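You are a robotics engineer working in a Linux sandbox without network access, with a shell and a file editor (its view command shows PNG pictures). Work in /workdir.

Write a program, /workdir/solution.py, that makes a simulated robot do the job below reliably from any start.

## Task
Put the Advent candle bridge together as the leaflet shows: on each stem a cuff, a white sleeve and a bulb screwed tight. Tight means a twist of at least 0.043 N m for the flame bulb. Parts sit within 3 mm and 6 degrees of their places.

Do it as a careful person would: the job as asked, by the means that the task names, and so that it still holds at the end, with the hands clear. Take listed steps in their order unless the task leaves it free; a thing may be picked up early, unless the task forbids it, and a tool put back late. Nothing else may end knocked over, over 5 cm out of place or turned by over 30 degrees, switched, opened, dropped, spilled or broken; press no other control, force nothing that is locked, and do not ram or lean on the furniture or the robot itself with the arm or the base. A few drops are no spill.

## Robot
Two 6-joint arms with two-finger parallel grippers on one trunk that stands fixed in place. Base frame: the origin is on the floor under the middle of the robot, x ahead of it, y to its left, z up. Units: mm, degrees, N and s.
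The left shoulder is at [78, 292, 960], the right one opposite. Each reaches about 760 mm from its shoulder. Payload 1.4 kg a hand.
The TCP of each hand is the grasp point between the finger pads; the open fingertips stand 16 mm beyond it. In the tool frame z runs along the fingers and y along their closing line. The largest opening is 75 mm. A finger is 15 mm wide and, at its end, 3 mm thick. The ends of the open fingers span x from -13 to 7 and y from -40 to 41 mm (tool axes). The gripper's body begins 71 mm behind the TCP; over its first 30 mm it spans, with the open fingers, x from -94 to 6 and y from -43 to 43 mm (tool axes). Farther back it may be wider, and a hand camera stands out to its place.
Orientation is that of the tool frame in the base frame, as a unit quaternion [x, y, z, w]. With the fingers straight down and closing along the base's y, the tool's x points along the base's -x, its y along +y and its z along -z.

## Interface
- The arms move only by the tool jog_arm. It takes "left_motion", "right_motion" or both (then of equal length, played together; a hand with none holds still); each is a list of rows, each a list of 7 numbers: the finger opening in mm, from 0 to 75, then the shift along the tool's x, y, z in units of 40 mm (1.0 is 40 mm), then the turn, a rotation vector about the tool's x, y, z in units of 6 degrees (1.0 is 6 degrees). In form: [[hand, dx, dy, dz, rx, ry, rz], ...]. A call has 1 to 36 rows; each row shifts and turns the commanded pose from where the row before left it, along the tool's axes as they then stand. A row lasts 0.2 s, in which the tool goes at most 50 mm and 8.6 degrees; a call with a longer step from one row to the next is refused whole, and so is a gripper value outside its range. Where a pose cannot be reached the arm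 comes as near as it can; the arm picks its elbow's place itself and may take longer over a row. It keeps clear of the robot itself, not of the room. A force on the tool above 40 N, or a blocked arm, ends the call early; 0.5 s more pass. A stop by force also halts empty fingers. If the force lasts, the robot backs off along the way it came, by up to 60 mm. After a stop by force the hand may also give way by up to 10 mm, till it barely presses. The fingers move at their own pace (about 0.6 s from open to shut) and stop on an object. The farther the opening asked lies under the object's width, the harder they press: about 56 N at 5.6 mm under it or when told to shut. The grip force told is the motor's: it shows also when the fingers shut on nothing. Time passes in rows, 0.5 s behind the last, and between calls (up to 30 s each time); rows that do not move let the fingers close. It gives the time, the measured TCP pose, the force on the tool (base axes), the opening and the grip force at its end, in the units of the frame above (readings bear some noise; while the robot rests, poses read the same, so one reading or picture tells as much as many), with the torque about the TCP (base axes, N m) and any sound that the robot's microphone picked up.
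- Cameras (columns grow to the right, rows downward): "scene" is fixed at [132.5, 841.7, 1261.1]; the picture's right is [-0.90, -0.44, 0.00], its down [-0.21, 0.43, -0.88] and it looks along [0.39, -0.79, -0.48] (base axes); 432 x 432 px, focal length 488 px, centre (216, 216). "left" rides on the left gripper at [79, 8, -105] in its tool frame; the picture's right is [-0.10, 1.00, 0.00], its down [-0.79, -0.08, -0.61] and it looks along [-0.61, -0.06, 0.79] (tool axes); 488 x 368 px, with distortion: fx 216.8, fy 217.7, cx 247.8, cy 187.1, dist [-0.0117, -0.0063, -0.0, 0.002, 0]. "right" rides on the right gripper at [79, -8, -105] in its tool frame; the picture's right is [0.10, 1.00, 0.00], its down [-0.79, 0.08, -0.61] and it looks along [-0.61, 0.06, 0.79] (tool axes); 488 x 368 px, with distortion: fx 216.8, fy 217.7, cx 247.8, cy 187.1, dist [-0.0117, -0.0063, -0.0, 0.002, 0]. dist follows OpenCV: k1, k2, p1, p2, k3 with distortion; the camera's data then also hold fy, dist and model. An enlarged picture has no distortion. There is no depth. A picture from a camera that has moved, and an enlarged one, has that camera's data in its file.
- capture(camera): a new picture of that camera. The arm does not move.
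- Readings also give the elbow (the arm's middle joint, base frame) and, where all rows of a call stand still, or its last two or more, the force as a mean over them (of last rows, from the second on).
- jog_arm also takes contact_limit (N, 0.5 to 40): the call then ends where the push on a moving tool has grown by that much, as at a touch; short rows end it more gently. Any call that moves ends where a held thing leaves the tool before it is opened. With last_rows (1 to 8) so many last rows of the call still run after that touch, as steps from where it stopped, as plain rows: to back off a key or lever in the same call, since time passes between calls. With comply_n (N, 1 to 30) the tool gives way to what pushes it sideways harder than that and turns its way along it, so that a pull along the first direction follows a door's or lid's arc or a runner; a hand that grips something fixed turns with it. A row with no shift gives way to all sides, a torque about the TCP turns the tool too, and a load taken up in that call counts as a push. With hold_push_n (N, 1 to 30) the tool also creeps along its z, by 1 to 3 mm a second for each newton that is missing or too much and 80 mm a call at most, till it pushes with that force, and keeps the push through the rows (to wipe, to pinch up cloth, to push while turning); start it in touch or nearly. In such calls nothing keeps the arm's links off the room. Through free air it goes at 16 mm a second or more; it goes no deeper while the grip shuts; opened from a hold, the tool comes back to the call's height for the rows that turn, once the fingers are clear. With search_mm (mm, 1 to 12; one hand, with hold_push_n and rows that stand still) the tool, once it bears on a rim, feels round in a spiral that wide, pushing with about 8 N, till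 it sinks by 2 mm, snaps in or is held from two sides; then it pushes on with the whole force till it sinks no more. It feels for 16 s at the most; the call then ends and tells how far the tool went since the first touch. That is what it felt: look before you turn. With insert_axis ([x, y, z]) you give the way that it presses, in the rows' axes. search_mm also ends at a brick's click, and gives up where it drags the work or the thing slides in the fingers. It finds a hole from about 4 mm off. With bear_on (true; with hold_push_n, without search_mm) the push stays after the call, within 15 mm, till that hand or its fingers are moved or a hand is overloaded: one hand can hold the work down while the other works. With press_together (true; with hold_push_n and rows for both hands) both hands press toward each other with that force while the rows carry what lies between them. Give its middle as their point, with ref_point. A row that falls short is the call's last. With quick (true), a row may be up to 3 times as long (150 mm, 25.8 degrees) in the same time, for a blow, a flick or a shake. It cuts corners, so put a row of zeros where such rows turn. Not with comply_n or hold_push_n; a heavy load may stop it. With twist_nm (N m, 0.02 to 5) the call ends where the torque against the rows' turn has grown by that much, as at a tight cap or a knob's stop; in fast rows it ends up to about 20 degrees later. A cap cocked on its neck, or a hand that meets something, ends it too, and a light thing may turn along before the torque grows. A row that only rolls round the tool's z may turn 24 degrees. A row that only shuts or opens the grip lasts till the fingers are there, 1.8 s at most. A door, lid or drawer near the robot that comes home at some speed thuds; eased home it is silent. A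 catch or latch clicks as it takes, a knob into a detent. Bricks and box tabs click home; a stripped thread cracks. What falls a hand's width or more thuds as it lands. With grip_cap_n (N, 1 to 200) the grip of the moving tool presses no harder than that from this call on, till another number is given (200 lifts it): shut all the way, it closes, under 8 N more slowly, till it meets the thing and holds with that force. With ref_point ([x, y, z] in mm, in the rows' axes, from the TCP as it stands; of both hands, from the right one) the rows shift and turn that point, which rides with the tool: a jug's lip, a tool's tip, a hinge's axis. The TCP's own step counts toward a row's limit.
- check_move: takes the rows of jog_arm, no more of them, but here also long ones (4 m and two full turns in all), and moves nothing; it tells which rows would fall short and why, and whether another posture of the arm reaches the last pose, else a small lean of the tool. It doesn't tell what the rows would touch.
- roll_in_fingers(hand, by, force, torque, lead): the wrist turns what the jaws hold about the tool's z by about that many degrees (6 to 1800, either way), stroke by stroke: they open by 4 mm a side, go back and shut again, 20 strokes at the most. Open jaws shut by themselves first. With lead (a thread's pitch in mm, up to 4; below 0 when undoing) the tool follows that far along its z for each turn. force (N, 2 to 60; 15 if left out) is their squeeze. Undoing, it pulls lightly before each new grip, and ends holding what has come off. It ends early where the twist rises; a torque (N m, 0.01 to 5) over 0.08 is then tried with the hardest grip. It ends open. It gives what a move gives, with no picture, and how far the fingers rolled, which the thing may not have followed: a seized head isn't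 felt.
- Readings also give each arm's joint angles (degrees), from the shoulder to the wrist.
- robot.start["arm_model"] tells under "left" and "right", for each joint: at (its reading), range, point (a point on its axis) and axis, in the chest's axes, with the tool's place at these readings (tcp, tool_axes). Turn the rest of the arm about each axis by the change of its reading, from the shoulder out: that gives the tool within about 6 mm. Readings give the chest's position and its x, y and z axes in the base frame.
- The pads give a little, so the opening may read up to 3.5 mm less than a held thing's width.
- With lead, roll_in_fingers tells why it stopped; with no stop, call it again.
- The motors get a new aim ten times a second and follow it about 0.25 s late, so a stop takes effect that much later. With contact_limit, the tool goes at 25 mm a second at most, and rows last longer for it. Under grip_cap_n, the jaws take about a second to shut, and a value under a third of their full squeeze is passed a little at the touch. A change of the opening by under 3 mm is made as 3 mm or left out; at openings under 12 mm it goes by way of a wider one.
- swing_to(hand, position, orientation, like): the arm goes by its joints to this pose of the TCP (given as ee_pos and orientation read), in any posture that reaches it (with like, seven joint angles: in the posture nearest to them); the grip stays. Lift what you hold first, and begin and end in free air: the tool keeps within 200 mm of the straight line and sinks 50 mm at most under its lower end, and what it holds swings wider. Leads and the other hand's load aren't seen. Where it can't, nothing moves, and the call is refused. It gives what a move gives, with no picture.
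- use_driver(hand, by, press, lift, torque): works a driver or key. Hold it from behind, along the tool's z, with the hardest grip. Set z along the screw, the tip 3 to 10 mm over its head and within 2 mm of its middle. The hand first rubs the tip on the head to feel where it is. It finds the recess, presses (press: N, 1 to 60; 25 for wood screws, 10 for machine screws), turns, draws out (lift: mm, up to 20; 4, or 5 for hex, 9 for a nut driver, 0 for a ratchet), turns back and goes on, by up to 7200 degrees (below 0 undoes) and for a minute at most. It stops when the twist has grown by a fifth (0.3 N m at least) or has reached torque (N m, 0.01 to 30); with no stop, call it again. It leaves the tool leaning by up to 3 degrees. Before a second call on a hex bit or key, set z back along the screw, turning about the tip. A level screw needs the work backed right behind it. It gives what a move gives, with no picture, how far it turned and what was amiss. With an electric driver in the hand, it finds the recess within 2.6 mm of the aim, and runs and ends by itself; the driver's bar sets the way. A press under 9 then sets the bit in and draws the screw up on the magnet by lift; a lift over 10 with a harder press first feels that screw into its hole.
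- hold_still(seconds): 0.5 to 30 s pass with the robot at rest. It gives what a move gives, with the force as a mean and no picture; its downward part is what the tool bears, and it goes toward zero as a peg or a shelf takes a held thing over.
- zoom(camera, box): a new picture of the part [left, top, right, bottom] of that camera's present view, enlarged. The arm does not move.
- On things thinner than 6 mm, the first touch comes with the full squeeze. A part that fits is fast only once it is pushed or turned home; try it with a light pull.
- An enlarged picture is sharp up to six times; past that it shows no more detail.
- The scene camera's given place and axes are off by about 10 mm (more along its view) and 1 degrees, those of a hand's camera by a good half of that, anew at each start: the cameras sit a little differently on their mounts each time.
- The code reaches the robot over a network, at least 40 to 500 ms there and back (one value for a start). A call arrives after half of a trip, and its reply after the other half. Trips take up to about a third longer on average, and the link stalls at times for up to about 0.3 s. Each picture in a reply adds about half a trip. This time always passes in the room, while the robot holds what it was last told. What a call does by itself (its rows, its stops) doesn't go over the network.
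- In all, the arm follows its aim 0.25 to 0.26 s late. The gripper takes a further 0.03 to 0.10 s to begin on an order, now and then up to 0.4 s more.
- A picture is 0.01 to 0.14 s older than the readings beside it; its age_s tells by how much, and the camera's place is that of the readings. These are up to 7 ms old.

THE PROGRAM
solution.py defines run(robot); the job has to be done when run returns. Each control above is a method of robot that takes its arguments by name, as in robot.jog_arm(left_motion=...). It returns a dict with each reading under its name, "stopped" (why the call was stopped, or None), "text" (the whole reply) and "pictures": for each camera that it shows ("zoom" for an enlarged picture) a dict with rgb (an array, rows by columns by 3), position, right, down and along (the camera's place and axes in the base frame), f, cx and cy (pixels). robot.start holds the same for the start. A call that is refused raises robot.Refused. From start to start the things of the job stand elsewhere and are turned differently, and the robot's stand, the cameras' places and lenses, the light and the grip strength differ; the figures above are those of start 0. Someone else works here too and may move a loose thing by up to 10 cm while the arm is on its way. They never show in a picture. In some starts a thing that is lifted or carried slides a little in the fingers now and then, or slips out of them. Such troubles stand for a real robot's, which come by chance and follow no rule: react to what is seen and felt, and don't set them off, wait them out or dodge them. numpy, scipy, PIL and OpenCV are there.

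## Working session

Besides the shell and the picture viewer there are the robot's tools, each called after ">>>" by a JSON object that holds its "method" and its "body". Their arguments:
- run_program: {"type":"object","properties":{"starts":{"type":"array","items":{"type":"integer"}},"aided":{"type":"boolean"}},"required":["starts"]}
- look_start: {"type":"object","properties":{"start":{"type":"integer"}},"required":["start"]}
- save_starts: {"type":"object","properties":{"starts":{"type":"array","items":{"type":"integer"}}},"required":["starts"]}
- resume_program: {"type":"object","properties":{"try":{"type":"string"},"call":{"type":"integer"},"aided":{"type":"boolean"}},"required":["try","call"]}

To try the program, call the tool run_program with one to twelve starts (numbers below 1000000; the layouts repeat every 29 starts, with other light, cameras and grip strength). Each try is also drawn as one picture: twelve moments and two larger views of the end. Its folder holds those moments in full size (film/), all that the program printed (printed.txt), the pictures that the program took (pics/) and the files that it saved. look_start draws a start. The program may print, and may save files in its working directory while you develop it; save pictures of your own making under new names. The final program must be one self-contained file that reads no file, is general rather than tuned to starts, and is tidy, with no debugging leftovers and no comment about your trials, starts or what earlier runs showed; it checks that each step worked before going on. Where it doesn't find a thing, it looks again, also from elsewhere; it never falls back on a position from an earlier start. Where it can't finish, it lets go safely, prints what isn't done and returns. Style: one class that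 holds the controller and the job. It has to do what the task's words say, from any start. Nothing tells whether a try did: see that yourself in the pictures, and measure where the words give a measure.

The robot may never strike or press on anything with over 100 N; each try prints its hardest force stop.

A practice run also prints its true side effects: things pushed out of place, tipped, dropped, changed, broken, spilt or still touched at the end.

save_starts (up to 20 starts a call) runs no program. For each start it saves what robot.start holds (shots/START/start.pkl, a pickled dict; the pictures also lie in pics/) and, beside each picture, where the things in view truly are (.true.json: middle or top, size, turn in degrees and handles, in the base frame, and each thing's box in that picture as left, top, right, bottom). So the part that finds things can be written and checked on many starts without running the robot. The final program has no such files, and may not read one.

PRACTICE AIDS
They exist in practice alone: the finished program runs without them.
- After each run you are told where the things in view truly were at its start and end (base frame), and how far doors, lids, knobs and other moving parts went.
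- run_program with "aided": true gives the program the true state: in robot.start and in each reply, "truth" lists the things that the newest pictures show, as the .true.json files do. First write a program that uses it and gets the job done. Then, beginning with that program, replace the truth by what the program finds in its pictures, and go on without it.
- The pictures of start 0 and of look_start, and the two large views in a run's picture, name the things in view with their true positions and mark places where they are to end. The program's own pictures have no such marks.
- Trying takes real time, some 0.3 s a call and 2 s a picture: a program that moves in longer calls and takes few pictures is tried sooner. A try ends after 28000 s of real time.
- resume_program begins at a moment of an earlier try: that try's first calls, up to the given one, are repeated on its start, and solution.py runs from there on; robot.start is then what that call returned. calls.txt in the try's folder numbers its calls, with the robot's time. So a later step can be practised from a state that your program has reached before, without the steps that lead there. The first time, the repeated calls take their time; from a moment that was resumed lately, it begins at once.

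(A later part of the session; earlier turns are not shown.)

```bash
cd /workdir && cat src/a_head.py src/b_shapes.py src/c_vision.py
```

```text
"""Puts the Advent candle bridge together: a cuff, a sleeve and a tight bulb on each of its stems.

Units are mm, degrees, N and s. Poses are 4 x 4 matrices, and most helpers also take stacks of
them. The hand cameras find everything by fitting known shapes to the edges in their pictures;
the base and the boards double as targets from which the errors of the arms are learnt.
"""
from itertools import product
from types import SimpleNamespace as Record

import cv2
import numpy as np
from scipy.ndimage import gaussian_filter1d
from scipy.spatial import ConvexHull
from scipy.spatial.transform import Rotation

X, Y, Z = np.eye(3)
TABLE = 740.0


# ------------------------------------------------------------------ poses

def norm(v):
    return np.linalg.norm(v, axis=-1)


def unit(v):
    return v / (norm(v)[..., None] + 1e-12)


def shift(v):
    v = np.asarray(v, float)
    pose = np.tile(np.eye(4), v.shape[:-1] + (1, 1))
    pose[..., :3, 3] = v
    return pose


def turn(axis, angle=1.0):
    """The rotation by the vector axis * angle."""
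    v = np.radians(np.asarray(angle, float)[..., None] * axis)
    pose = shift(0 * v)
    pose[..., :3, :3] = Rotation.from_rotvec(v.reshape(-1, 3)).as_matrix().reshape(v.shape + (3,))
    return pose


def nudge(v):
    """The pose given by a shift and a rotation vector."""
    return shift(v[..., :3]) @ turn(v[..., 3:])


def twist(pose):
    """The shift and the rotation vector of a pose."""
    v = Rotation.from_matrix(pose[..., :3, :3].reshape(-1, 3, 3)).as_rotvec()
    return np.concatenate([place(pose), np.degrees(v).reshape(place(pose).shape)], -1)


def lifted(pose, height):
    return shift(np.multiply.outer(height, Z)) @ pose


def inverse(pose):
    return np.linalg.inv(pose)


def place(pose):
    return pose[..., :3, 3]


def axis_of(pose):
    return pose[..., :3, 2]


def carry(pose, points):
    return points @ np.swapaxes(pose[..., :3, :3], -1, -2) + place(pose)[..., None, :]


def heading(v):
    return np.degrees(np.arctan2(v[..., 1], v[..., 0]))


def slope(v):
    """The angle of a direction from straight up."""
    return np.degrees(np.arctan2(norm(v[..., :2]), v[..., 2]))


def wrap(angle, period=360):
    return (angle + period / 2) % period - period / 2


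def along(point, direction):
    """A pose at the point with its z in that direction and its y level."""
    return shift(point) @ turn(Z, heading(direction)) @ turn(Y, slope(direction))


def on_table(spot):
    """The pose of a thing that stands on the table at (x, y, turn)."""
    spot = np.asarray(spot, float)
    return shift(spot * [1, 1, 0] + TABLE * Z) @ turn(Z, spot[..., 2])


def tool_at(point, azimuth, lean):
    """A tool that points down and leans towards the azimuth, its camera on the underside."""
    return shift(point) @ turn(Z, azimuth) @ turn(Y, 180 - np.asarray(lean))


def combos(*ranges):
    return [a.ravel().astype(float) for a in np.meshgrid(*ranges, indexing='ij')]


def besides(things, *unwanted):
    return [thing for thing in things if all(thing is not other for other in unwanted)]


# ------------------------------------------------------------------ arms

LOW = np.array([-148, -88, 24, -88, -88, -118.0])
HIGH = np.array([148, 118, 175, 88, 88, 118.0])
JOINT_AXES = (Z, Y, Y, Y, X, Z)
JOINT_ZEROS = (0, 0, -90, -90, 0, 0)
LINKS = shift([(0, 0, 0), (20, 0, 0), (0, 0, 264), (245, 0, 60), (0, 0, -74), (0, 0, 0)])
FLANGE = turn(Y, 180) @ shift([44, 0, 166.3])
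MASSES = ((1, 1.47, (0, 0, 132)), (2, 1.0, (122, 0, 30)), (3, 0.47, (0, 0, -74)),
          (4, 0.4, (0, 0, -31)), (5, 0.6, (-9, 0, -81)))
# What may be wrong with an arm: joint offsets, sag per N m, play, its mount, the camera's mount.
ARM_DOUBT = np.array([1.5, 1.5, 1.5, 3, 3, 3, 0.01, 0.1, 0.1, 0.3, 0.8, 0.8] + [0.15] * 6
                     + [10, 6, 6, 0.4, 0.8, 0.1] + [6, 6, 6, 0.5, 0.5, 0.5])
POSE_DOUBT = np.array([1, 1, 1, 0.15, 0.15, 0.15])
# How each joint trails its aim: by friction and by sag, both of which grow with its torque.
FRICTION = np.array([[0.27, 0.2, 0.15, 0.34, 0.42, 0.37], [0, 0.075, 0.055, 0.1, 0.36, 0]])
SAG = np.array([[0, 0.06, 0.05, 0, 0, 0], [0, 0.01, 0, 0.06, 0.22, 0]])
STIFFNESS = np.radians([80, 80, 80, 10, 10, 10])


def links(q):
    """The poses of the six links and of the tool, from the arm's mount."""
    poses = [np.eye(4)]
    for j in range(6):
        poses.append(poses[-1] @ LINKS[j] @ turn(JOINT_AXES[j], q[..., j] + JOINT_ZEROS[j]))
    return poses[1:] + [poses[-1] @ FLANGE]


def joints_for(pose):
    """The joint angles for a tool pose from the arm's mount; nan where it is out of reach."""
    wrist = pose @ inverse(FLANGE)
    centre = place(wrist)
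    yaw = heading(centre)
    m = turn(Z, -yaw) @ wrist
    pitch = np.arctan2(m[..., 0, 2], m[..., 2, 2])
    r, z = norm(centre[..., :2]) + 74 * np.sin(pitch) - 20, centre[..., 2] + 74 * np.cos(pitch)
    upper, fore = 264, np.hypot(245, 60)
    cosine = (r * r + z * z - upper ** 2 - fore ** 2) / (2 * upper * fore)
    bend = np.arccos(np.where(abs(cosine) <= 1, cosine, np.nan))
    shoulder = np.arctan2(r, z) - np.arctan2(fore * np.sin(bend), upper + fore * np.cos(bend))
    elbow = bend + np.arctan2(60, 245)
    return wrap(np.degrees(np.stack([
        np.radians(yaw), shoulder, elbow, pitch - shoulder - elbow + np.pi,
        -np.arcsin(np.clip(m[..., 1, 2], -1, 1)), np.arctan2(m[..., 1, 0], m[..., 1, 1])], -1)))


def leeway(q):
    """How far the joints are from their nearest limit."""
    return np.nan_to_num(np.minimum(q - LOW, HIGH - q).min(-1), nan=-99)


def torques(q, masses=MASSES):
    """The torque that the weight of the masses (link, kg, centre) puts on each joint."""
    poses = links(q)
    torque = np.zeros(q.shape)
    for link, mass, centre in masses:
        point = place(poses[link] @ shift(centre))
        for j in range(min(link, 5) + 1):
            lever = np.cross(poses[j][..., :3, :3] @ JOINT_AXES[j], point - place(poses[j]))
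            torque[..., j] -= mass * 9.81e-3 * lever[..., 2]
    return torque


def joint_errors(torque, errors):
    return errors[..., :6] + errors[..., 6:12] * torque + errors[..., 12:18] * np.tanh(torque / 0.05)


def jacobian(q):
    """The tool's shift and turn per degree of each joint."""
    poses = links(q)
    axes = np.array([pose[:3, :3] @ axis for pose, axis in zip(poses, JOINT_AXES)])
    levers = place(poses[6]) - place(np.array(poses[:6]))
    return np.hstack([np.radians(np.cross(axes, levers)), axes]).T


# ------------------------------------------------------------------ shapes

def box(length, width, bottom, top, x=0.0, y=0.0):
    return np.array(list(product((x - length / 2, x + length / 2),
                                 (y - width / 2, y + width / 2), (bottom, top))))


def lathe(profile, x=0.0, y=0.0):
    angles = np.arange(28) * np.pi / 14
    return np.array([(x + 1.004 * r * np.cos(a), y + 1.004 * r * np.sin(a), z)
                     for r, z in profile for a in angles])


def post(radius, bottom, top, x=0.0, y=0.0):
    return lathe([(radius, bottom), (radius, top)], x, y)


def mouth(radius, z, x=0.0, y=0.0):
    """The rim of a hole, as a very flat disc."""
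    return 'hole', post(radius, z - 0.03, z + 0.03, x, y)


def shape(pieces, spacing):
    """A body of convex pieces (colour, corners), with samples along all their edges."""
    solids, rows = [], []
    for index, (colour, corners) in enumerate(pieces):
        hull = ConvexHull(corners)
        centre = (corners.min(0) + corners.max(0)) / 2
        solids.append(Record(colour=colour, corners=corners[hull.vertices], centre=centre,
                             radius=norm(corners - centre).max(),
                             planes=np.unique(hull.equations.round(5), axis=0)))
        for face, corner in product(range(len(hull.simplices)), range(3)):
            other = hull.neighbors[face, corner]
            one, two = hull.equations[[face, other]]
            if other > face and one[:3] @ two[:3] < 0.99999:
                a, b = corners[np.delete(hull.simplices[face], corner)]
                count = max(1, round(norm(b - a) / spacing))
                rows += [np.r_[a + (b - a) * (k + 0.5) / count, unit(b - a), one, two, index,
                               min(spacing, norm(b - a))] for k in range(count)]
    rows = np.array(rows)
    colours = np.array([solid.colour for solid in solids])[rows[:, 14].astype(int)]
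    keep = np.ones(len(rows), bool)
    for index, solid in enumerate(solids):
        inside = (rows[:, :3] @ solid.planes[:, :3].T + solid.planes[:, 3]).max(1) < 0.05
        keep &= ~(inside & (rows[:, 14] != index) & (colours == solid.colour))
    rows = rows[keep]
    return Record(solids=solids, points=rows[:, :3], tangents=rows[:, 3:6], one=rows[:, 6:10],
                  two=rows[:, 10:14], owner=rows[:, 14], lengths=rows[:, 15], colours=colours[keep])


def board(rows=(), way=1):
    return shape([('wood', box(279.4, 209.4, 0, 8))] + [piece for y in rows for piece in (
        ('peg', post(14, 8, 22, -5 * way, y)), mouth(5.7, 22, -5 * way, y),
        ('peg', post(7.5, 8, 24, 90 * way, y)))], 4)


def cuff(colour):
    return shape([(colour, lathe([(17, -7), (20, -4), (20, 4), (17, 7)])),
                  mouth(9.3, 7), mouth(9.3, -7)], 2)


def finger(side, sections):
    """The corners of a finger between sections (z, back, front, thickness), from its pad."""
    return np.array([(x, side * y, z) for z, back, front, thick in sections
                     for x in (back, front) for y in (0, thick)])


STEM_TOPS = np.array([(62.0 * k, 0, 155.0 - 20 * abs(k)) for k in range(-2, 3)])
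STEM_LENGTH = 85
STEM_RADIUS = 7.8
BASE_MASS = 0.87
BASE = shape([('red', box(323, 79, 0, 12.3))]
             + [('red', box(309.3 - 124 * k, 59.2, (12.3, 30, 50)[k], 30 + 20 * k)) for k in range(3)]
             + [piece for x, _, z in STEM_TOPS for piece in (
                 ('steel', post(STEM_RADIUS, z - STEM_LENGTH, z - 11.4, x)),
                 ('black', post(7.75, z - 11.4, z, x)), mouth(5.3, z, x))], 4)
STEMS = Record(solids=BASE.solids[4:])
SLAB = board()
BOARDS = [board(rows, way) for rows in ((-62, 0, 62), (-37, 37)) for way in (1, -1)]
FINGER = ((14.2, 6.7, -4.8, 2.8), (-13.2, 7, -26.4, 7.55), (-30, 7.2, -46, 14.4), (-58, 7, -94, 28))
FINGERS = [shape([('finger', finger(side, FINGER[k:k + 2])) for k in range(3)], 2) for side in (-1, 1)]
GRIPPER = shape([('gripper', box(104, 96, -101, -66, -43))], 50)
SLEEVE = shape([('white', post(11, -35, 35)), mouth(8.9, 35), mouth(8.9, -35)], 2)
BULB = shape([('bulb', lathe([(8.22, -16.5), (8.5, -1.3), (4.95, 16.8), (1.14, 26.5)])),
              ('steel', lathe([(2.5, -25.3), (4.6, -23.2), (4.6, -16.5)]))], 2)
# The kinds of part in the leaflet's order, each about its middle, z along its axis (to a bulb's tip).
# From the top of a stem, seat is where its middle belongs, depth how far the hand leads its lower end.
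KINDS = {
    'green': Record(name='green cuff', shape=cuff('green'), half=7, radius=20, stems=(0, 4, 2),
                    seat=-78, depth=40, squeeze=45),
    'gold': Record(name='gold cuff', shape=cuff('gold'), half=7, radius=20, stems=(1, 3),
                   seat=-78, depth=40, squeeze=45),
    'white': Record(name='sleeve', shape=SLEEVE, half=35, radius=11, stems=(0, 4, 1, 3, 2),
                    seat=-36, depth=40, squeeze=22),
    'bulb': Record(name='bulb', shape=BULB, half=26.5, radius=8.5, stems=(0, 4, 1, 3, 2),
                   seat=17, depth=4, squeeze=22),
}
CUFFS = ('green', 'gold')
THREAD = 6      # how far a bulb sinks as it is screwed in
PITCH = 2

# ------------------------------------------------------------------ pictures

def project(view, points):
    """The pixels of points that are given in the camera's frame."""
    return view.f * points[..., :2] / np.maximum(points[..., 2:], 1) + view.centre


def sample(image, pixels, border=cv2.BORDER_REPLICATE):
    pixels = np.clip(pixels, -999, 9999).astype(np.float32)
    return cv2.remap(image, pixels[..., 0], pixels[..., 1], cv2.INTER_LINEAR, borderMode=border)


def ramp(value, zero, one):
    return np.clip((value - zero) / (one - zero), 0, 1)


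def cover(view, bodies, grow=0):
    """The mask of the pixels that the bodies (shape, pose in the camera's frame) take up."""
    mask = np.zeros(view.rgb.shape[:2], np.uint8)
    for body, pose in bodies:
        for solid in body.solids:
            corners = carry(pose, solid.corners)
            if corners[:, 2].max() > 10:
                pixels = np.clip(project(view, corners), -4000, 4000).round().astype(np.int32)
                cv2.fillConvexPoly(mask, cv2.convexHull(pixels), 1)
    return cv2.dilate(mask, np.ones((2 * grow + 1,) * 2, np.uint8)) > 0


def crosses(solid, eye, points, beyond=1.0):
    """Which of the sight lines from the eye to the points pass through the solid."""
    rays = points - eye
    hit = norm(np.cross(unit(rays), solid.centre - eye)) < solid.radius
    height = solid.planes[:, :3] @ eye + solid.planes[:, 3] + 0.05
    rate = rays[hit] @ solid.planes[:, :3].T
    reached = -height / np.where(rate == 0, 1e-12, rate)
    hit[hit] = np.where(rate < 0, reached, 0).max(1) < np.where(rate < 0, beyond, reached).min(1)
    return hit


def visible_edges(view, bodies, index, outer=False):
    """The edge samples of one of the bodies that show in the view; outer: its main colour's outline."""
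    body, pose = bodies[index]
    eye = inverse(pose)[:, 3]
    one, two = body.one @ eye > 0, body.two @ eye > 0
    crease = one & two & ((body.one * body.two)[:, :3].sum(1) < 0.8)
    colour = body.solids[0].colour
    seen = np.flatnonzero((one != two) & (body.colours == colour) if outer else (one != two) | crease)
    pixels = project(view, carry(pose, body.points[seen]))
    seen = seen[((pixels > 3) & (pixels < np.array(view.rgb.shape[1::-1]) - 4)).all(1)]
    outward = unit((body.one + body.two)[seen, :3])
    clear = np.ones(len(seen), bool)
    for k, (other, other_pose) in enumerate(bodies):
        into = inverse(other_pose)
        points = carry(into @ pose, body.points[seen] + 0.15 * outward)
        for n, solid in enumerate(other.solids):
            if solid.colour != 'hole':
                hit = crosses(solid, place(into), points, 9.0 if outer and k == index else 1.0)
                clear &= ~hit | ((k == index) & (body.owner[seen] == n))
    seen, outward = seen[clear], outward[clear]
    points = body.points[seen]
    pixels = project(view, carry(pose, points))
    tangent = project(view, carry(pose, points + 0.1 * body.tangents[seen])) - pixels
    normals = unit(tangent) @ [[0, 1], [-1, 0]]
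    normals *= np.sign(((project(view, carry(pose, points + 0.1 * outward)) - pixels) * normals).sum(1))[:, None]
    weights = np.minimum(norm(tangent) * 10 * body.lengths[seen] / 4, 1) * np.where(crease[seen], 0.4, 1)
    return Record(points=points, pixels=pixels, normals=normals, weights=weights, rim=~crease[seen],
                  amount=weights @ ~crease[seen], found=0.0, swell=0.0, colour=colour)


def find_edges(image, pixels, normals, reach):
    """Offsets and strengths of the three clearest edges along each normal.

    In a colour picture any edge counts, in a map of one colour only that colour's end."""
    steps = np.arange(-reach - 2, reach + 2.01, 0.5)
    line = pixels[:, None] + steps[:, None] * normals[:, None]
    aside = (normals @ [[0, 1], [-1, 0]])[:, None]
    profile = sum(sample(image, line + k * aside) for k in (-1, 0, 1)) / 3
    blur = 1.6 if image.ndim == 3 else 2 + reach / 5
    change = gaussian_filter1d(profile, blur, axis=1, order=1, mode='nearest') * blur
    change = norm(change) if image.ndim == 3 else -100 * change
    before, at, after = change[:, 3:-5], change[:, 4:-4], change[:, 5:-3]
    peaks = np.where((at > before) & (at >= after), np.maximum(at, 0), 0)
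    best = np.arange(len(pixels))[:, None], np.argsort(-peaks, axis=1)[:, :3]
    bend = np.minimum(before[best] - 2 * at[best] + after[best], -1e-6)
    offsets = steps[4:-4][best[1]] + np.clip((before[best] - after[best]) / bend / 4, -0.5, 0.5)
    return offsets, peaks[best] / (peaks[best] + 10)


def fit(scenes, x, mean, information, use_colour=True):
    """Adjusts the numbers x, within their prior, till the bodies match their pictures.

    scenes(stack of x) lists (view, [(shape, stack of poses in the camera's frame)], wanted),
    where wanted tells which bodies to match; the others only hide things. The search begins
    as wide as the prior asks for, by colour, and narrows to the sharp edges. Gives x, what
    the pictures add to its information, and the edges of each wanted body."""
    reach, doubt = np.inf, np.linalg.inv(information)
    while True:
        by_colour = use_colour and 6 < reach < np.inf
        edges = []
        for view, stacks, wanted in scenes(x + 0.01 * np.eye(len(x) + 1, len(x), -1)):
            bodies = [(body, np.reshape(stack, (-1, 4, 4))[0]) for body, stack in stacks]
            for index in wanted:
                edge = visible_edges(view, bodies, index, by_colour)
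                moved = project(view, carry(stacks[index][1][1:], edge.points)) - edge.pixels
                edge.slopes = (moved * edge.normals).sum(2).T / 0.01
                edge.image = view.colours[edge.colour] if by_colour else view.rgb
                edges.append(edge)
        seen = [edge for edge in edges if len(edge.points)]
        if not seen:
            return x, 0 * information, edges
        if reach == np.inf:
            slopes = np.vstack([edge.slopes for edge in seen])
            reach = np.clip(2.5 * np.sqrt(np.percentile((slopes @ doubt * slopes).sum(1), 80)), 3.5, 36)
            continue
        for edge in seen:
            edge.offsets, edge.strengths = find_edges(edge.image, edge.pixels, edge.normals, round(reach))
        step = 0 * x
        for spread in np.array([0.6, 0.45, 0.3, 0.25]) * reach:
            terms = [weigh(edge, step, spread, reach) for edge in seen]
            gained = sum(square for square, _ in terms)
            step = np.linalg.solve(information + gained, information @ (mean - x) + sum(pull for _, pull in terms))
        x = x + step
        if reach == 2:
            return x, gained, edges
        reach = max(2, 0.65 * reach)


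def weigh(edge, step, spread, reach):
    """One body's terms of the normal equations. Edges count the more, the nearer they lie to
    where the step puts them; blur may have swollen or shrunk the whole outline a little."""
    miss = edge.offsets - (edge.slopes @ step + edge.swell * edge.rim)[:, None]
    votes = edge.strengths * np.exp(-0.5 * (miss / spread) ** 2)
    votes *= (edge.weights * 0.3 / spread ** 2 / (votes.sum(1) + 0.15))[:, None]
    slopes = np.column_stack([edge.slopes, edge.rim])
    square, pull = slopes.T * votes.sum(1) @ slopes, slopes.T @ (votes * edge.offsets).sum(1)
    stiffness = square[-1, -1] + 1 / 0.4 ** 2
    give = square[-1, :-1] / stiffness
    edge.swell = pull[-1] / stiffness - give @ step
    edge.found = edge.weights @ (edge.rim & ((abs(miss) < 0.5 * reach) & (edge.strengths > 0.2)).any(1))
    return square[:-1, :-1] - np.outer(square[-1, :-1], give), pull[:-1] - give * pull[-1]


def share_found(edges):
    """The part of the bodies' outlines that the pictures bear out."""
    return sum(edge.found for edge in edges) / (sum(edge.amount for edge in edges) + 1)


def merit(scenes, edges):
    """How well the pictures bear out the first body of each scene, by its edges and by its colour
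    just inside and outside its outline: about 2 if it is there, under 1 if not."""
    contrast, amount = 0, 3
    for view, stacks, _ in scenes:
        bodies = [(body, np.reshape(stack, (-1, 4, 4))[0]) for body, stack in stacks]
        edge = visible_edges(view, bodies, 0, outer=True)
        if len(edge.points):
            step = max(2 * view.f / bodies[0][1][2, 3], 2) * edge.normals[:, None]
            tints = sample(view.colours[edge.colour], edge.pixels[:, None] + step * [[-1], [-2], [1.2]])
            contrast, amount = contrast + edge.weights @ tints @ [0.5, 0.5, -1], amount + edge.weights.sum()
    return 1.5 * share_found(edges) + contrast / amount


def colour_maps(rgb):
    """How much each pixel looks like each of the materials, from 0 to 1."""
    r, g, b = np.moveaxis(np.log(cv2.GaussianBlur(rgb, (0, 0), 0.8) + 8), -1, 0)
    finger = ramp(np.maximum(r, g), 4.7, 4.2)
    reddish, bluish, light = r - g + 0.05, b - g + 0.27, g - 5.0
    # The table, or else the wood, shows the cast and the exposure of this picture.
    table = (abs(reddish) < 0.11) & (abs(bluish) < 0.2) & (light > -0.6)
    wood = (abs(reddish - 0.32) < 0.12) & (abs(bluish + 0.2) < 0.3) & (light > -0.6)
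    for sure, usual in ((table, (0, 0, 0)), (wood, (0.32, -0.2, -0.06))):
        if sure.mean() > 0.04:
            reddish, bluish, light = (tint - np.median(tint[sure]) + value
                                      for tint, value in zip((reddish, bluish, light), usual))
            break
    warm = reddish + 0.25 * bluish
    if wood.mean() > 0.02:
        warm = warm * 0.26 / np.clip(np.median(warm[wood]), 0.2, 0.32)
    red = ramp(reddish + 0.55 * bluish, 0.35, 0.5) * ramp(r, 3.4, 3.8)
    pale = ramp(warm, 0.04, 0.08) * ramp(warm, 0.25, 0.2) * ramp(bluish, -0.02, -0.14) * ramp(light, -0.6, -0.3)
    return {'finger': finger, 'red': red,
            'table': ramp(reddish + 0.1 * bluish, 0.1, 0.06) * ramp(reddish, -0.2, -0.12) * ramp(light, -1.4, -1),
            'wood': ramp(reddish, 0.15, 0.23) * (1 - red) * ramp(light, -1, -0.6),
            'green': ramp(reddish + 0.1 * bluish, -0.09, -0.2) * ramp(light, -1.8, -1.4),
            'gold': ramp(bluish - 0.9 * np.minimum(light, 0), -0.35, -0.6) * ramp(reddish, 0.1, 0.2) * (1 - red),
            'white': ramp(warm, 0.04, 0.08) * ramp(warm, 0.29, 0.24) * ramp(bluish - 0.5 * np.minimum(light, 0), -0.1, 0.02),
            'bulb': cv2.morphologyEx(pale, cv2.MORPH_OPEN, cv2.getStructuringElement(cv2.MORPH_ELLIPSE, (5, 5))),
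            'hole': ramp(light, -0.5, -1.0)}


# ------------------------------------------------------------------ top views

CELL = 2.0
WORKTOP = (200, 800, -740, 740)


def ground(area, height=TABLE):
    """The points of a level grid over the area (x from, x to, y from, y to)."""
    xs, ys = np.meshgrid(np.arange(area[0], area[1], CELL), np.arange(area[2], area[3], CELL), indexing='ij')
    return np.stack([xs, ys, 0 * xs + height], -1)


def from_above(views, colour, points):
    """The evidence (-1 to 1) for a colour at a grid of points; 0 where no view shows them."""
    total, weight = 0, 0
    for view in views:
        seen = carry(inverse(view.camera), points).astype(np.float32)
        pixels = project(view, seen)
        trust = sample(view.free, pixels, cv2.BORDER_CONSTANT) * np.minimum(300 / norm(seen), 1.5) ** 3
        total, weight = total + trust * (2 * sample(view.colours[colour], pixels) - 1), weight + trust
    return (total / (weight + 0.02)).astype(np.float32)


def match(views, points, template, count):
    """The spots of a grid that suit a template best, as (score, point, turn).

    A layer of the template is (colour, height, weight, inside), inside(x, y) being its form."""
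    tops = {layer[:2]: None for layer in template.layers}
    tops = {(colour, height): from_above(views, colour, points + height * Z) for colour, height in tops}
    offsets = ground((-template.size, template.size + 1) * 2)
    scores, turns = np.full(points.shape[:2], -9.0), np.zeros(points.shape[:2])
    for angle in template.turns:
        x, y, _ = np.moveaxis(carry(turn(Z, -angle), offsets), -1, 0)
        score = sum(cv2.filter2D(tops[colour, height], -1, weight * inside(x, y) / inside(x, y).sum(),
                                 borderType=cv2.BORDER_CONSTANT)
                    for colour, height, weight, inside in template.layers)
        turns[score > scores] = angle
        scores = np.maximum(scores, score)
    found = []
    for _ in range(count):
        best = np.unravel_index(scores.argmax(), scores.shape)
        found.append((scores[best], points[best], turns[best]))
        scores[norm(points - points[best]) < template.apart] = -9
    return found


def oblong(length, width):
    return lambda x, y: (abs(x) <= length / 2) & (abs(y) <= width / 2)


def ring(inner, outer):
    return lambda x, y: (np.hypot(x, y) >= inner) & (np.hypot(x, y) <= outer)


def flame(more):
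    return lambda x, y: (x > -16 - more) & (abs(y) <= np.minimum(8, (30 - x) / 3.4) + more) & (x < 26 + more)


def without(whole, hole):
    return lambda x, y: whole(x, y) & ~hole(x, y)


BASE_TEMPLATE = Record(size=170, apart=100, turns=range(0, 180, 6), layers=[
    ('red', 8, 0.4, oblong(320, 76)), ('red', 28, 0.3, oblong(310, 58)),
    ('red', 48, 0.2, oblong(186, 58)), ('red', 68, 0.1, oblong(62, 58))])
BOARD_TEMPLATE = Record(size=200, apart=220, turns=range(-90, 90, 4), layers=[
    ('wood', 8, 0.5, without(oblong(280, 210), oblong(240, 170))),
    ('table', 4, 0.5, without(oblong(312, 242), oblong(280, 210)))])
# The ways in which parts rest: the slope of their axis, and how far that may be off.
PART_TEMPLATES = [
    Record(kind=colour, slope=0, sway=14, size=30, apart=30, turns=[0], layers=[
        (colour, 11, 0.65, ring(10, 19)), (colour, 11, -0.35, ring(24, 30))]) for colour in ('green', 'gold')
] + [
    Record(kind='white', slope=0, sway=1, size=22, apart=18, turns=[0], layers=[
        ('hole', 70, 0.35, ring(0, 6)), ('white', 70, 0.25, ring(0, 10)), ('white', 55, 0.1, ring(0, 8)),
        ('hole', 70, -0.15, ring(10, 16)), ('white', 70, -0.15, ring(15, 22))]),
    Record(kind='white', slope=90, sway=10, size=46, apart=20, turns=range(0, 180, 10), layers=[
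        ('white', 13, 0.55, oblong(64, 16)), ('white', 13, -0.45, without(oblong(86, 38), oblong(74, 26)))]),
    Record(kind='bulb', slope=94, sway=7, size=36, apart=16, turns=range(0, 360, 12), layers=[
        ('bulb', 8, 0.6, flame(-1)), ('bulb', 8, -0.4, without(flame(7), flame(2)))]),
]
```

```bash
cd /workdir && cat src/d_room.py src/e_class.py src/f_model.py src/g_see.py
```

```text
# ------------------------------------------------------------------ keeping clear

def block(pose, half):
    """An obstacle: a box with these half sizes, or a cylinder (radius, half length)."""
    return Record(into=inverse(pose), half=np.array(half, float), centre=place(pose), radius=norm(np.array(half)))


def blocks_of(body, pose):
    """The pieces of a body as obstacles."""
    return [block(pose @ shift(solid.centre), np.ptp(solid.corners, axis=0)[(len(solid.corners) > 8):] / 2)
            for solid in body.solids if solid.colour != 'hole']


def stand(front, width):
    """The leaflet, which leans back from its lower edge."""
    return block(front @ turn(Y, 22) @ shift([100, 0, 160]), (100, width / 2, 160))


ROBOT_BEAM = block(shift([40, 0, 838]), (135, 430, 62))


def distance(obstacles, points):
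    """How far the points are from the nearest obstacle; below 0 inside one."""
    flat = np.reshape(points, (-1, 3))
    least = np.full(len(flat), 99.0)
    for obstacle in obstacles:
        near = np.flatnonzero((abs(flat - obstacle.centre) < obstacle.radius + 99).all(1))
        local = abs(carry(obstacle.into, flat[near]))
        if len(obstacle.half) == 2:
            local = np.column_stack([norm(local[:, :2]), local[:, 2]])
        beyond = local - obstacle.half
        least[near] = np.minimum(least[near], norm(np.maximum(beyond, 0)) + np.minimum(beyond.max(1), 0))
    return least.reshape(np.shape(points)[:-1])


def finger_balls():
    """Balls (x, y, z, radius) that fill a finger, y counting outward from its pad."""
    heights, *measures = np.array(FINGER)[::-1].T
    balls = []
    for z in (12.8, 8, 2, -5, -13, -22, -33, -46):
        back, front, thick = (np.interp(z, heights, values) for values in measures)
        count = int((back - front - thick) / max(thick, 5)) + 2
        balls += [(x, thick / 2, z, thick / 2 + (12.8 - z) / 20)
                  for x in np.linspace(front + thick / 2, back - thick / 2, count)]
    return np.array(balls)


FINGER_BALLS = finger_balls()
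FINGERTIP = np.array([1, 0, 14.2])
# With some room to spare: the gripper's body, its motor, the camera and its bracket ...
HAND_BALLS = np.array([(x, y, -78, 26) for x in (-77, -44, -11) for y in (-42, -14, 14, 42)]
                      + [(-44, 0, z, 38) for z in (-115, -150, -185)]
                      + [(88, y, -118, 23) for y in (-9, 9)] + [(x, 0, -125, 18) for x in (5, 30, 55)], float)
# ... and, by link, the forearm and the wrist.
ARM_BALLS = ((2, np.array([(x, 0, 60, 50) for x in (90, 145, 195, 245)], float)),
             (3, np.array([(x, 0, -74, 42) for x in (-50, 50)], float)))


def part_balls(kind):
    """Balls that fill a part."""
    if kind in CUFFS:
        return np.c_[post(13, 0, 0)[:28:3], np.full(10, 8)]
    size = KINDS[kind]
    return np.array([(0, 0, z, size.radius) for z in np.linspace(5 - size.half, size.half - 5, 6)])


def grasps(kind, pose):
    """The ways to take a part: tool poses, the part's pose in each, openings and costs."""
    size, axis = KINDS[kind], axis_of(pose)
    if kind in CUFFS or abs(axis[2]) > 0.7:
        azimuth, lean, depth, more = combos(range(-180, 180, 10), range(-20, 51, 10),
                                            (7, 5.5, 4) if kind in CUFFS else (12,), (13, 8))
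        tool = tool_at(np.zeros(3), azimuth, lean)
        across = tool[:, :3, 1]
        tool = turn(unit(np.cross(axis, across)), np.degrees(np.arcsin(across @ axis))) @ tool
        offset, skew = np.full(len(lean), 0.0 if kind in CUFFS else 20.0 * np.sign(axis[2])), 0 * lean
        cost = abs(lean - 15) / 60 + abs(across @ axis) * 3
    else:
        way, skew, lean, depth, offset, more = combos(
            (0, 180), (0, -20, 20, -40, 40, -55, 55), range(-40, 51, 5), (7, 5.5, 4),
            (-5, -10) if kind == 'bulb' else (-18, 0, 18), (11, 7))
        tool = tool_at(np.zeros(3), heading(axis) + way + skew, lean)
        cost = abs(skew) / 10 + (offset == -10) * 0.5
    across = np.radians(abs(skew))
    opening = np.minimum(2 * size.radius / np.cos(across) + 14 * np.tan(across) + more, 75)
    spot = FINGERTIP + np.column_stack([np.clip(lean / 12, -2, 3) - 0.39 * depth, 0 * depth, -depth])
    held_at = place(pose) + offset[:, None] * axis
    # A part that lies askew turns into line as the fingers shut.
    grips = shift(spot) @ inverse(turn(Z, -skew) @ tool) @ shift(-held_at) @ pose
    cost += np.maximum(7 - depth, 0) ** 2 / 4 + (more < 10) * 1.2
    return Record(poses=shift(held_at) @ tool @ shift(-spot), grips=grips, openings=opening, costs=cost)


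def detour(now, poses):
    """What it costs to get from the tool's pose now, if given, to above each of the poses."""
    if now is None:
        return 0
    way = twist(inverse(now) @ lifted(poses, LIFT))
    return norm(way[:, 3:]) / 20 + norm(way[:, :3]) / 30


def fingertips(azimuth, lean, roll):
    """Tool poses in which the lowest point of the shut fingers is at the origin."""
    tools = tool_at(np.zeros(3), azimuth, lean) @ turn(Z, roll) @ shift(-FINGERTIP)
    balls = np.vstack([FINGER_BALLS, FINGER_BALLS * [1, -1, 1, 1]])
    return lifted(tools, (balls[:, 3] - carry(tools, balls[:, :3])[..., 2]).max(-1))


# ------------------------------------------------------------------ the job

LIFT = 65       # above a loose part, to look at it and to leave with it
HOVER = 10      # between a held part and its stem while the camera compares them
RETREAT = 50    # above a stem, to come to it and to leave it
STAGING = 9     # what a plan is charged for setting a part down to take it anew
SHOVE = 24      # how far a part is pushed when the fingers can't get round it
# The camera is least sure of distance, so further tries at a stem aim farther and nearer.
PROBES = (0, 2.5, -2.5, 0, 5, -5)
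SCREW_SQUEEZE = 20                      # the pads then slip on a bulb at about three times TIGHT
TIGHT = 0.043
SCREW_SPOT = np.array([-1.5, 0, 6])     # of the pads, where they hold a bulb to turn it
# Where the left tool looks over the table from (x, y, z, azimuth, lean); the right one mirrors it.
SURVEY = ((330, 130, 960, -15, 8), (400, 240, 960, -80, -15), (380, 40, 955, -105, 5), (370, 130, 960, 50, 10),
          (500, 290, 950, -10, 22), (430, 350, 955, 95, -10), (430, 480, 955, -85, -20), (330, 450, 960, 15, 0))


class CandleBridge:
    """Controls both arms and does the job. A step that goes wrong raises RuntimeError."""

    def __init__(self, robot):
        self.robot = robot
        self.reply = robot.start
        self.arms = [Record(name=name, side=side, slots=slice(30 * k, 30 * k + 30),
                            mount=shift([60, 300 * side, 960]), stray=np.eye(4), parked=False,
                            held=None, load=0.0, opening=75)
                     for k, (name, side) in enumerate((('left', 1), ('right', -1)))]
        self.marks = [Record(shape=None, slots=slice(60 + 3 * k, 63 + 3 * k)) for k in range(3)]
        self.base, *self.boards = self.marks
        self.mean = np.zeros(69)
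        self.information = np.diag(np.r_[ARM_DOUBT, ARM_DOUBT, np.ones(9)] ** -2.0)
        self.base_lost = True
        self.task = None
        self.misses = 0
        self.parts = []
        self.mounted = []
        self.rim = np.array([[-1.0, 0, 200]])
        self.leaflet = stand(on_table([600, 0, 0]), 1400)
    # -------------------------------------------------------------- where things are

    def joints(self, arm):
        """The arm's joint angles, made finer with the reading of the tool's pose."""
        a = self.reply[arm.name + '_joint angles']
        q = np.array([-arm.side * a[0], a[1], a[3], a[4], arm.side * (a[5] - 90), arm.side * a[6]])
        read = shift(self.reply[arm.name + '_ee_pos'])
        read[:3, :3] = Rotation.from_quat(self.reply[arm.name + '_orientation']).as_matrix()
        own = arm.mount @ links(q)[6]
        miss = np.r_[place(read) - place(own), twist(read @ inverse(own))[3:], np.zeros(6)]
        noise = np.repeat([0.05, 0.035, 0.03], [3, 3, 6])
        slopes = np.vstack([jacobian(q), np.eye(6)])
        return q + np.linalg.lstsq(slopes / noise[:, None], miss / noise, rcond=None)[0]

    def arm_poses(self, arm, q, state=None):
        """Where the links and the tool truly are at these joint readings."""
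        errors = (self.mean if state is None else state)[..., arm.slots]
        mount = arm.mount @ nudge(errors[..., 18:24])
        return [mount @ pose for pose in links(q + joint_errors(torques(q), errors))]

    def tool(self, arm):
        return self.arm_poses(arm, self.joints(arm))[6] @ arm.stray

    def solve(self, arm, pose):
        """The joint readings at which the tool truly has this pose."""
        errors = self.mean[arm.slots]
        q = joints_for(inverse(arm.mount @ nudge(errors[18:24])) @ pose)
        return q - joint_errors(torques(np.nan_to_num(q)), errors)

    def lens(self, view, state):
        """The camera's true pose on the tool."""
        at = place(view.lens)
        return shift(at) @ nudge(state[..., view.arm.slots][..., 24:]) @ shift(-at) @ view.lens

    def pose_of(self, mark):
        return on_table(self.mean[mark.slots])

    def on_stem(self, stem, height):
        return self.pose_of(self.base) @ lifted(shift(STEM_TOPS[stem]), height)

    def seated(self, kind, stem):
        return next((part for part in self.mounted if (part.kind, part.stem) == (kind, stem)), None)

    def loosen(self, mark, doubt, spot=None):
        """Admits that the base or a board may have moved that far, or to about that spot."""
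        covariance = np.linalg.inv(self.information)
        covariance[mark.slots, mark.slots] += np.diag([doubt, doubt, doubt / 2.5]) ** 2
        self.information = np.linalg.inv(covariance)
        if spot is not None:
            self.mean[mark.slots] = spot

    # -------------------------------------------------------------- seeing

    def view_from(self, arm, picture):
        """A picture without distortion, with its colours and the pose it was taken from."""
        rgb = picture['rgb'].astype(np.float32)
        centre = np.array([picture['cx'], picture['cy']]) - 0.5
        if 'dist' in picture:
            true, ideal = (np.array([[picture['f'], 0, centre[0]], [0, fy, centre[1]], [0, 0, 1]])
                           for fy in (picture['fy'], picture['f']))
            maps = cv2.initUndistortRectifyMap(true, np.array(picture['dist']), None, ideal,
                                               rgb.shape[1::-1], cv2.CV_32F)
            rgb = cv2.remap(rgb, *maps, cv2.INTER_CUBIC, borderMode=cv2.BORDER_REPLICATE).clip(0, 255)
        q = self.joints(arm)
        read = shift(picture['position'])
        read[:3, :3] = Rotation.from_matrix(np.array([picture[k] for k in ('right', 'down', 'along')]).T).as_matrix()
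        view = Record(arm=arm, q=q, rgb=rgb, f=picture['f'], centre=centre, colours=colour_maps(rgb),
                      lens=inverse(arm.mount @ links(q)[6]) @ read, told=(0, 0), located=False, misfits=[],
                      hand=[(body, shift(side * self.reply[arm.name + '_opening'] / 2 * Y))
                            for body, side in zip(FINGERS, (-1, 1))] + [(GRIPPER, np.eye(4))])
        if arm.held:
            view.hand.append((KINDS[arm.held.kind].shape, arm.held.grip))
        self.settle_view(view, twist(arm.stray))
        return view

    def settle_view(self, view, stray):
        """Notes the poses of the tool and the camera, and which pixels the hand leaves free."""
        lens = self.lens(view, self.mean)
        view.tool = self.arm_poses(view.arm, view.q)[6] @ nudge(stray)
        view.camera = view.tool @ lens
        hand = [(body, inverse(lens) @ pose) for body, pose in view.hand]
        view.free = (~cover(view, hand, round(view.f / 70))).astype(np.float32)

    def locate(self, view, marks=None, fingers=False):
        """Matches the base and the boards in a view, and learns from it if they fit.

        Tells whether they do, and notes those that don't. What the view told before is taken back."""
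        marks = [mark for mark in self.marks if mark.shape] if marks is None else marks
        bodies = [(mark, mark.shape, np.eye(4)) for mark in marks] + [
            (self.base, KINDS[part.kind].shape, lifted(shift(STEM_TOPS[part.stem]), part.height))
            for part in self.mounted if marks]
        wanted = range(2) if fingers else range(len(bodies))

        def scenes(x):
            from_tool = inverse(self.lens(view, x))
            from_world = from_tool @ inverse(self.arm_poses(view.arm, view.q, x)[6] @ nudge(x[:, -6:]))
            return [(view, [(body, from_world @ on_table(x[:, mark.slots]) @ pose) for mark, body, pose in bodies]
                     + [(body, from_tool @ pose) for body, pose in view.hand], wanted)]

        rest = self.information - view.told[0]
        mean = np.linalg.solve(rest, self.information @ self.mean - view.told[1])
        prior = np.diag(np.r_[0 * mean, POSE_DOUBT ** -2.0])
        prior[:-6, :-6] = rest
        x, gained, view.edges = fit(scenes, np.r_[self.mean, np.zeros(6)], np.r_[mean, np.zeros(6)], prior)
        groups = [(mark, [edge for edge, body in zip(view.edges, bodies) if body[0] is mark]) for mark in marks]
        view.misfits = [mark for mark, edges in groups
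                        if sum(edge.amount for edge in edges) > 60 and share_found(edges) < 0.45]
        view.located = share_found(view.edges) > 0.55 and not view.misfits
        if view.located:
            self.mean, self.information = x[:-6], np.linalg.inv(np.linalg.inv(prior + gained)[:-6, :-6])
            view.told = (self.information - rest, self.information @ self.mean - rest @ mean)
        for part in self.mounted:
            part.pose = self.on_stem(part.stem, part.height)
        self.settle_view(view, x[-6:] * view.located)
        return view.located

    def find_base(self, view):
        """Looks for the base in one view, however wrong the camera's pose may still be."""
        score, point, angle = match([view], ground((200, 700, -560, 560)), BASE_TEMPLATE, 1)[0]
        if score < 0.5:
            return False
        saved, before = (self.mean.copy(), self.information, self.base.shape), self.mean[self.base.slots][2]
        self.base.shape = BASE
        self.loosen(self.base, 40, [*point[:2], before + wrap(angle - before, 180)])
        if self.locate(view, [self.base]):
            self.base_lost = False
        else:
            self.mean, self.information, self.base.shape = saved
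        return view.located

    def find_boards(self, views):
        """Looks for the boards that are not known yet, at first as bare slabs."""
        for score, point, angle in match(views, ground(WORKTOP), BOARD_TEMPLATE, 2):
            unknown = [mark for mark in self.boards if not mark.shape]
            if score > 0.35 and unknown and all(norm(place(self.pose_of(mark)) - point) > 200
                                                for mark in besides(self.boards, *unknown)):
                edges, spot = self.fit_spot(views, SLAB, np.r_[point[:2], angle], 6)
                if share_found(edges) > 0.45:
                    unknown[0].shape = SLAB
                    self.loosen(unknown[0], 5, spot)

    def tell_boards(self, views):
        """Decides which holders and pegs each bare slab has."""
        for mark in self.boards:
            if mark.shape is SLAB:
                mark.shape = max(BOARDS, key=lambda body: share_found(
                    self.fit_spot(views, body, self.mean[mark.slots], 0.3)[0]))

    def fit_spot(self, views, body, spot, doubt):
        """Fits a thing that stands on the table to located views: its edges and its spot."""
        def scenes(x):
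            return [(view, [(body, inverse(view.camera) @ on_table(x))] + self.in_the_way(view), [0]) for view in views]

        spot, _, edges = fit(scenes, spot, spot, np.diag([1, 1, 6.0]) / doubt ** 2)
        return edges, spot

    def in_the_way(self, view, base=BASE):
        """The hand, the base and the parts on it, in the camera's frame."""
        bodies = [(body, view.tool @ pose) for body, pose in view.hand] + [(base, self.pose_of(self.base))]
        bodies += [(KINDS[part.kind].shape, part.pose) for part in self.mounted]
        return [(body, inverse(view.camera) @ pose) for body, pose in bodies]

    def floor(self, points):
        """The height of the table, the board or the base's step under the points."""
        height = np.full(points.shape[:-1], TABLE)
        for mark in [mark for mark in self.marks if mark.shape]:
            local = abs(carry(inverse(self.pose_of(mark)), points)[..., :2])
            for corner in [solid.corners.max(0) for solid in mark.shape.solids if len(solid.corners) == 8]:
                height[(local < corner[:2] - 0.7).all(-1)] = TABLE + corner[2]
        return height

    def rested(self, kind, pose):
        """The pose, lifted or lowered till the part rests on what is under it."""
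        points = carry(pose, KINDS[kind].shape.points)
        return shift((self.floor(points) - points[:, 2]).max() * Z) @ pose

    def fit_part(self, views, kind, pose, sway):
        """Fits a loose part that rests near the pose, its axis within about sway degrees."""
        body = KINDS[kind].shape
        near = [(KINDS[part.kind].shape, part.pose) for part in self.parts
                if 15 < norm(place(part.pose) - place(pose)) < 120]
        hiding = [self.in_the_way(view) + [(other, inverse(view.camera) @ at) for other, at in near] for view in views]

        def scenes(x):
            moved = shift(x[:, :3]) @ pose @ turn(x[:, 3:] @ [X, Y])
            return [(view, [(body, inverse(view.camera) @ moved)] + others, [0]) for view, others in zip(views, hiding)]

        for spread in ([3, 3, 2, sway, sway], [2, 2, 0.6, sway / 2, sway / 2]):
            pose = self.rested(kind, pose)
            x, _, edges = fit(scenes, np.zeros(5), np.zeros(5), np.diag(np.array(spread) ** -2.0), False)
            pose = shift(x[:3]) @ pose @ turn(x[3:] @ [X, Y])
        return Record(kind=kind, pose=along(place(pose), axis_of(pose)), edges=edges,
                      merit=merit(scenes(np.zeros((1, 5))), edges))

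    def best_fit(self, views, kind, pose, sway):
        """Like fit_part, but a lying part that fits poorly is also tried slid, swung and reversed."""
        best = self.fit_part(views, kind, pose, sway)
        if slope(axis_of(pose)) > 45:
            reverse = turn(Z, 180) @ turn(Y, 2 * slope(axis_of(pose)))
            starts = [pose @ reverse @ shift(slide * Z) for slide in (0, 8)] if kind == 'bulb' else []
            starts += [pose @ shift(slide * Z) @ turn(X, swing) for slide, swing in product((-8, 8), (0, -14, 14))]
            for start in starts:
                if 0.7 < best.merit < 1.9:
                    best = max(best, self.fit_part(views, kind, start, sway), key=lambda part: part.merit)
        return best

    def facing(self, views, point, count=4):
        """The views that show a point best."""
        def distance(view):
            seen = place(inverse(view.camera) @ shift(point))
            shown = sample(view.free, project(view, seen)[None, None], cv2.BORDER_CONSTANT)[0, 0] > 0.5
            return norm(seen) if shown else np.inf

        return [view for view in sorted(views, key=distance)[:count] if distance(view) < 600]

    def missing(self, kind):
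        held = [arm.held for arm in self.arms if arm.held]
        return len(KINDS[kind].stems) - sum(part.kind == kind for part in self.parts + self.mounted + held)

    def find_parts(self, views, area=WORKTOP):
        """Looks for the loose parts that are still missing."""
        points = ground(area)
        points[..., 2] = self.floor(points)
        for kind in [kind for kind in KINDS if self.missing(kind)]:
            for view in views:
                known = [(KINDS[part.kind].shape, inverse(view.camera) @ part.pose) for part in self.parts]
                view.free = (~cover(view, self.in_the_way(view, STEMS) + known, 1)).astype(np.float32)
            guesses = [(score, self.rested(kind, shift(point) @ turn(Z, angle) @ turn(Y, template.slope)), template.sway)
                       for template in PART_TEMPLATES if template.kind == kind
                       for score, point, angle in match(views, points, template, len(KINDS[kind].stems) + 3)]
            found = [self.best_fit(near, kind, pose, sway) for score, pose, sway in guesses
                     if score > 0.15 and self.vacant(kind, pose) and (near := self.facing(views, place(pose), 3))]
            for part in sorted(found, key=lambda part: -part.merit):
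                if part.merit > 1.4 and self.missing(kind) and self.vacant(kind, part.pose):
                    self.parts.append(part)

    def vacant(self, kind, pose):
        """Whether a part in this pose would be on the table, apart from the leaflet and the known parts."""
        if self.inland(place(pose)) < -5 or distance([self.leaflet], place(pose)) < 8:
            return False

        def core(kind, pose):
            steps = np.linspace(-1, 1, 15)[:, None] * max(KINDS[kind].half - KINDS[kind].radius, 0)
            return place(pose) + steps * axis_of(pose)

        return all(norm(core(kind, pose)[:, None] - core(part.kind, part.pose)).min()
                   > 0.65 * (KINDS[kind].radius + KINDS[part.kind].radius) for part in self.parts + self.mounted)

    def map_table(self, views):
        """Finds the table's rim and the leaflet's stand."""
        points = ground((160, 900, -800, 800))
        top = cv2.morphologyEx((from_above(views, 'table', points) > 0.3).astype(np.uint8), cv2.MORPH_OPEN, np.ones((5, 5)))
        count, labels, stats, _ = cv2.connectedComponentsWithStats(top)
        if count > 1:
            sizes = stats[1:, cv2.CC_STAT_AREA]
            self.rim = ConvexHull(points[np.isin(labels, 1 + np.flatnonzero(sizes > 0.1 * sizes.max()))][:, :2]).equations
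        paper = ((from_above(views, 'white', points) > 0) & (points[..., 0] > 560)).astype(np.uint8)
        paper = cv2.morphologyEx(cv2.morphologyEx(paper, cv2.MORPH_OPEN, np.ones((3, 3))), cv2.MORPH_CLOSE, np.ones((9, 9)))
        count, labels, stats, _ = cv2.connectedComponentsWithStats(cv2.morphologyEx(paper, cv2.MORPH_OPEN, np.ones((17, 17))))
        if count > 1:
            paper = labels == 1 + stats[1:, cv2.CC_STAT_AREA].argmax()
            columns = np.flatnonzero(paper.any(0))
            front = points[paper.argmax(0)[columns], columns]
            frames = turn(Z, np.arange(-40, 41))
            depth = carry(inverse(frames), front)[..., 0]
            depth -= np.percentile(depth, 15, axis=1)[:, None]
            best = (abs(depth) < 6).sum(1).argmax()
            ends = front[abs(depth[best]) < 6][[0, -1]]
            self.leaflet = stand(shift(ends.mean(0)) @ frames[best], max(norm(ends[1] - ends[0]) + 30, 380))

    def inland(self, points):
        """How far the points are inside the table's rim."""
        return -(points[..., :2] @ self.rim[:, :2].T + self.rim[:, 2]).max(-1)
```

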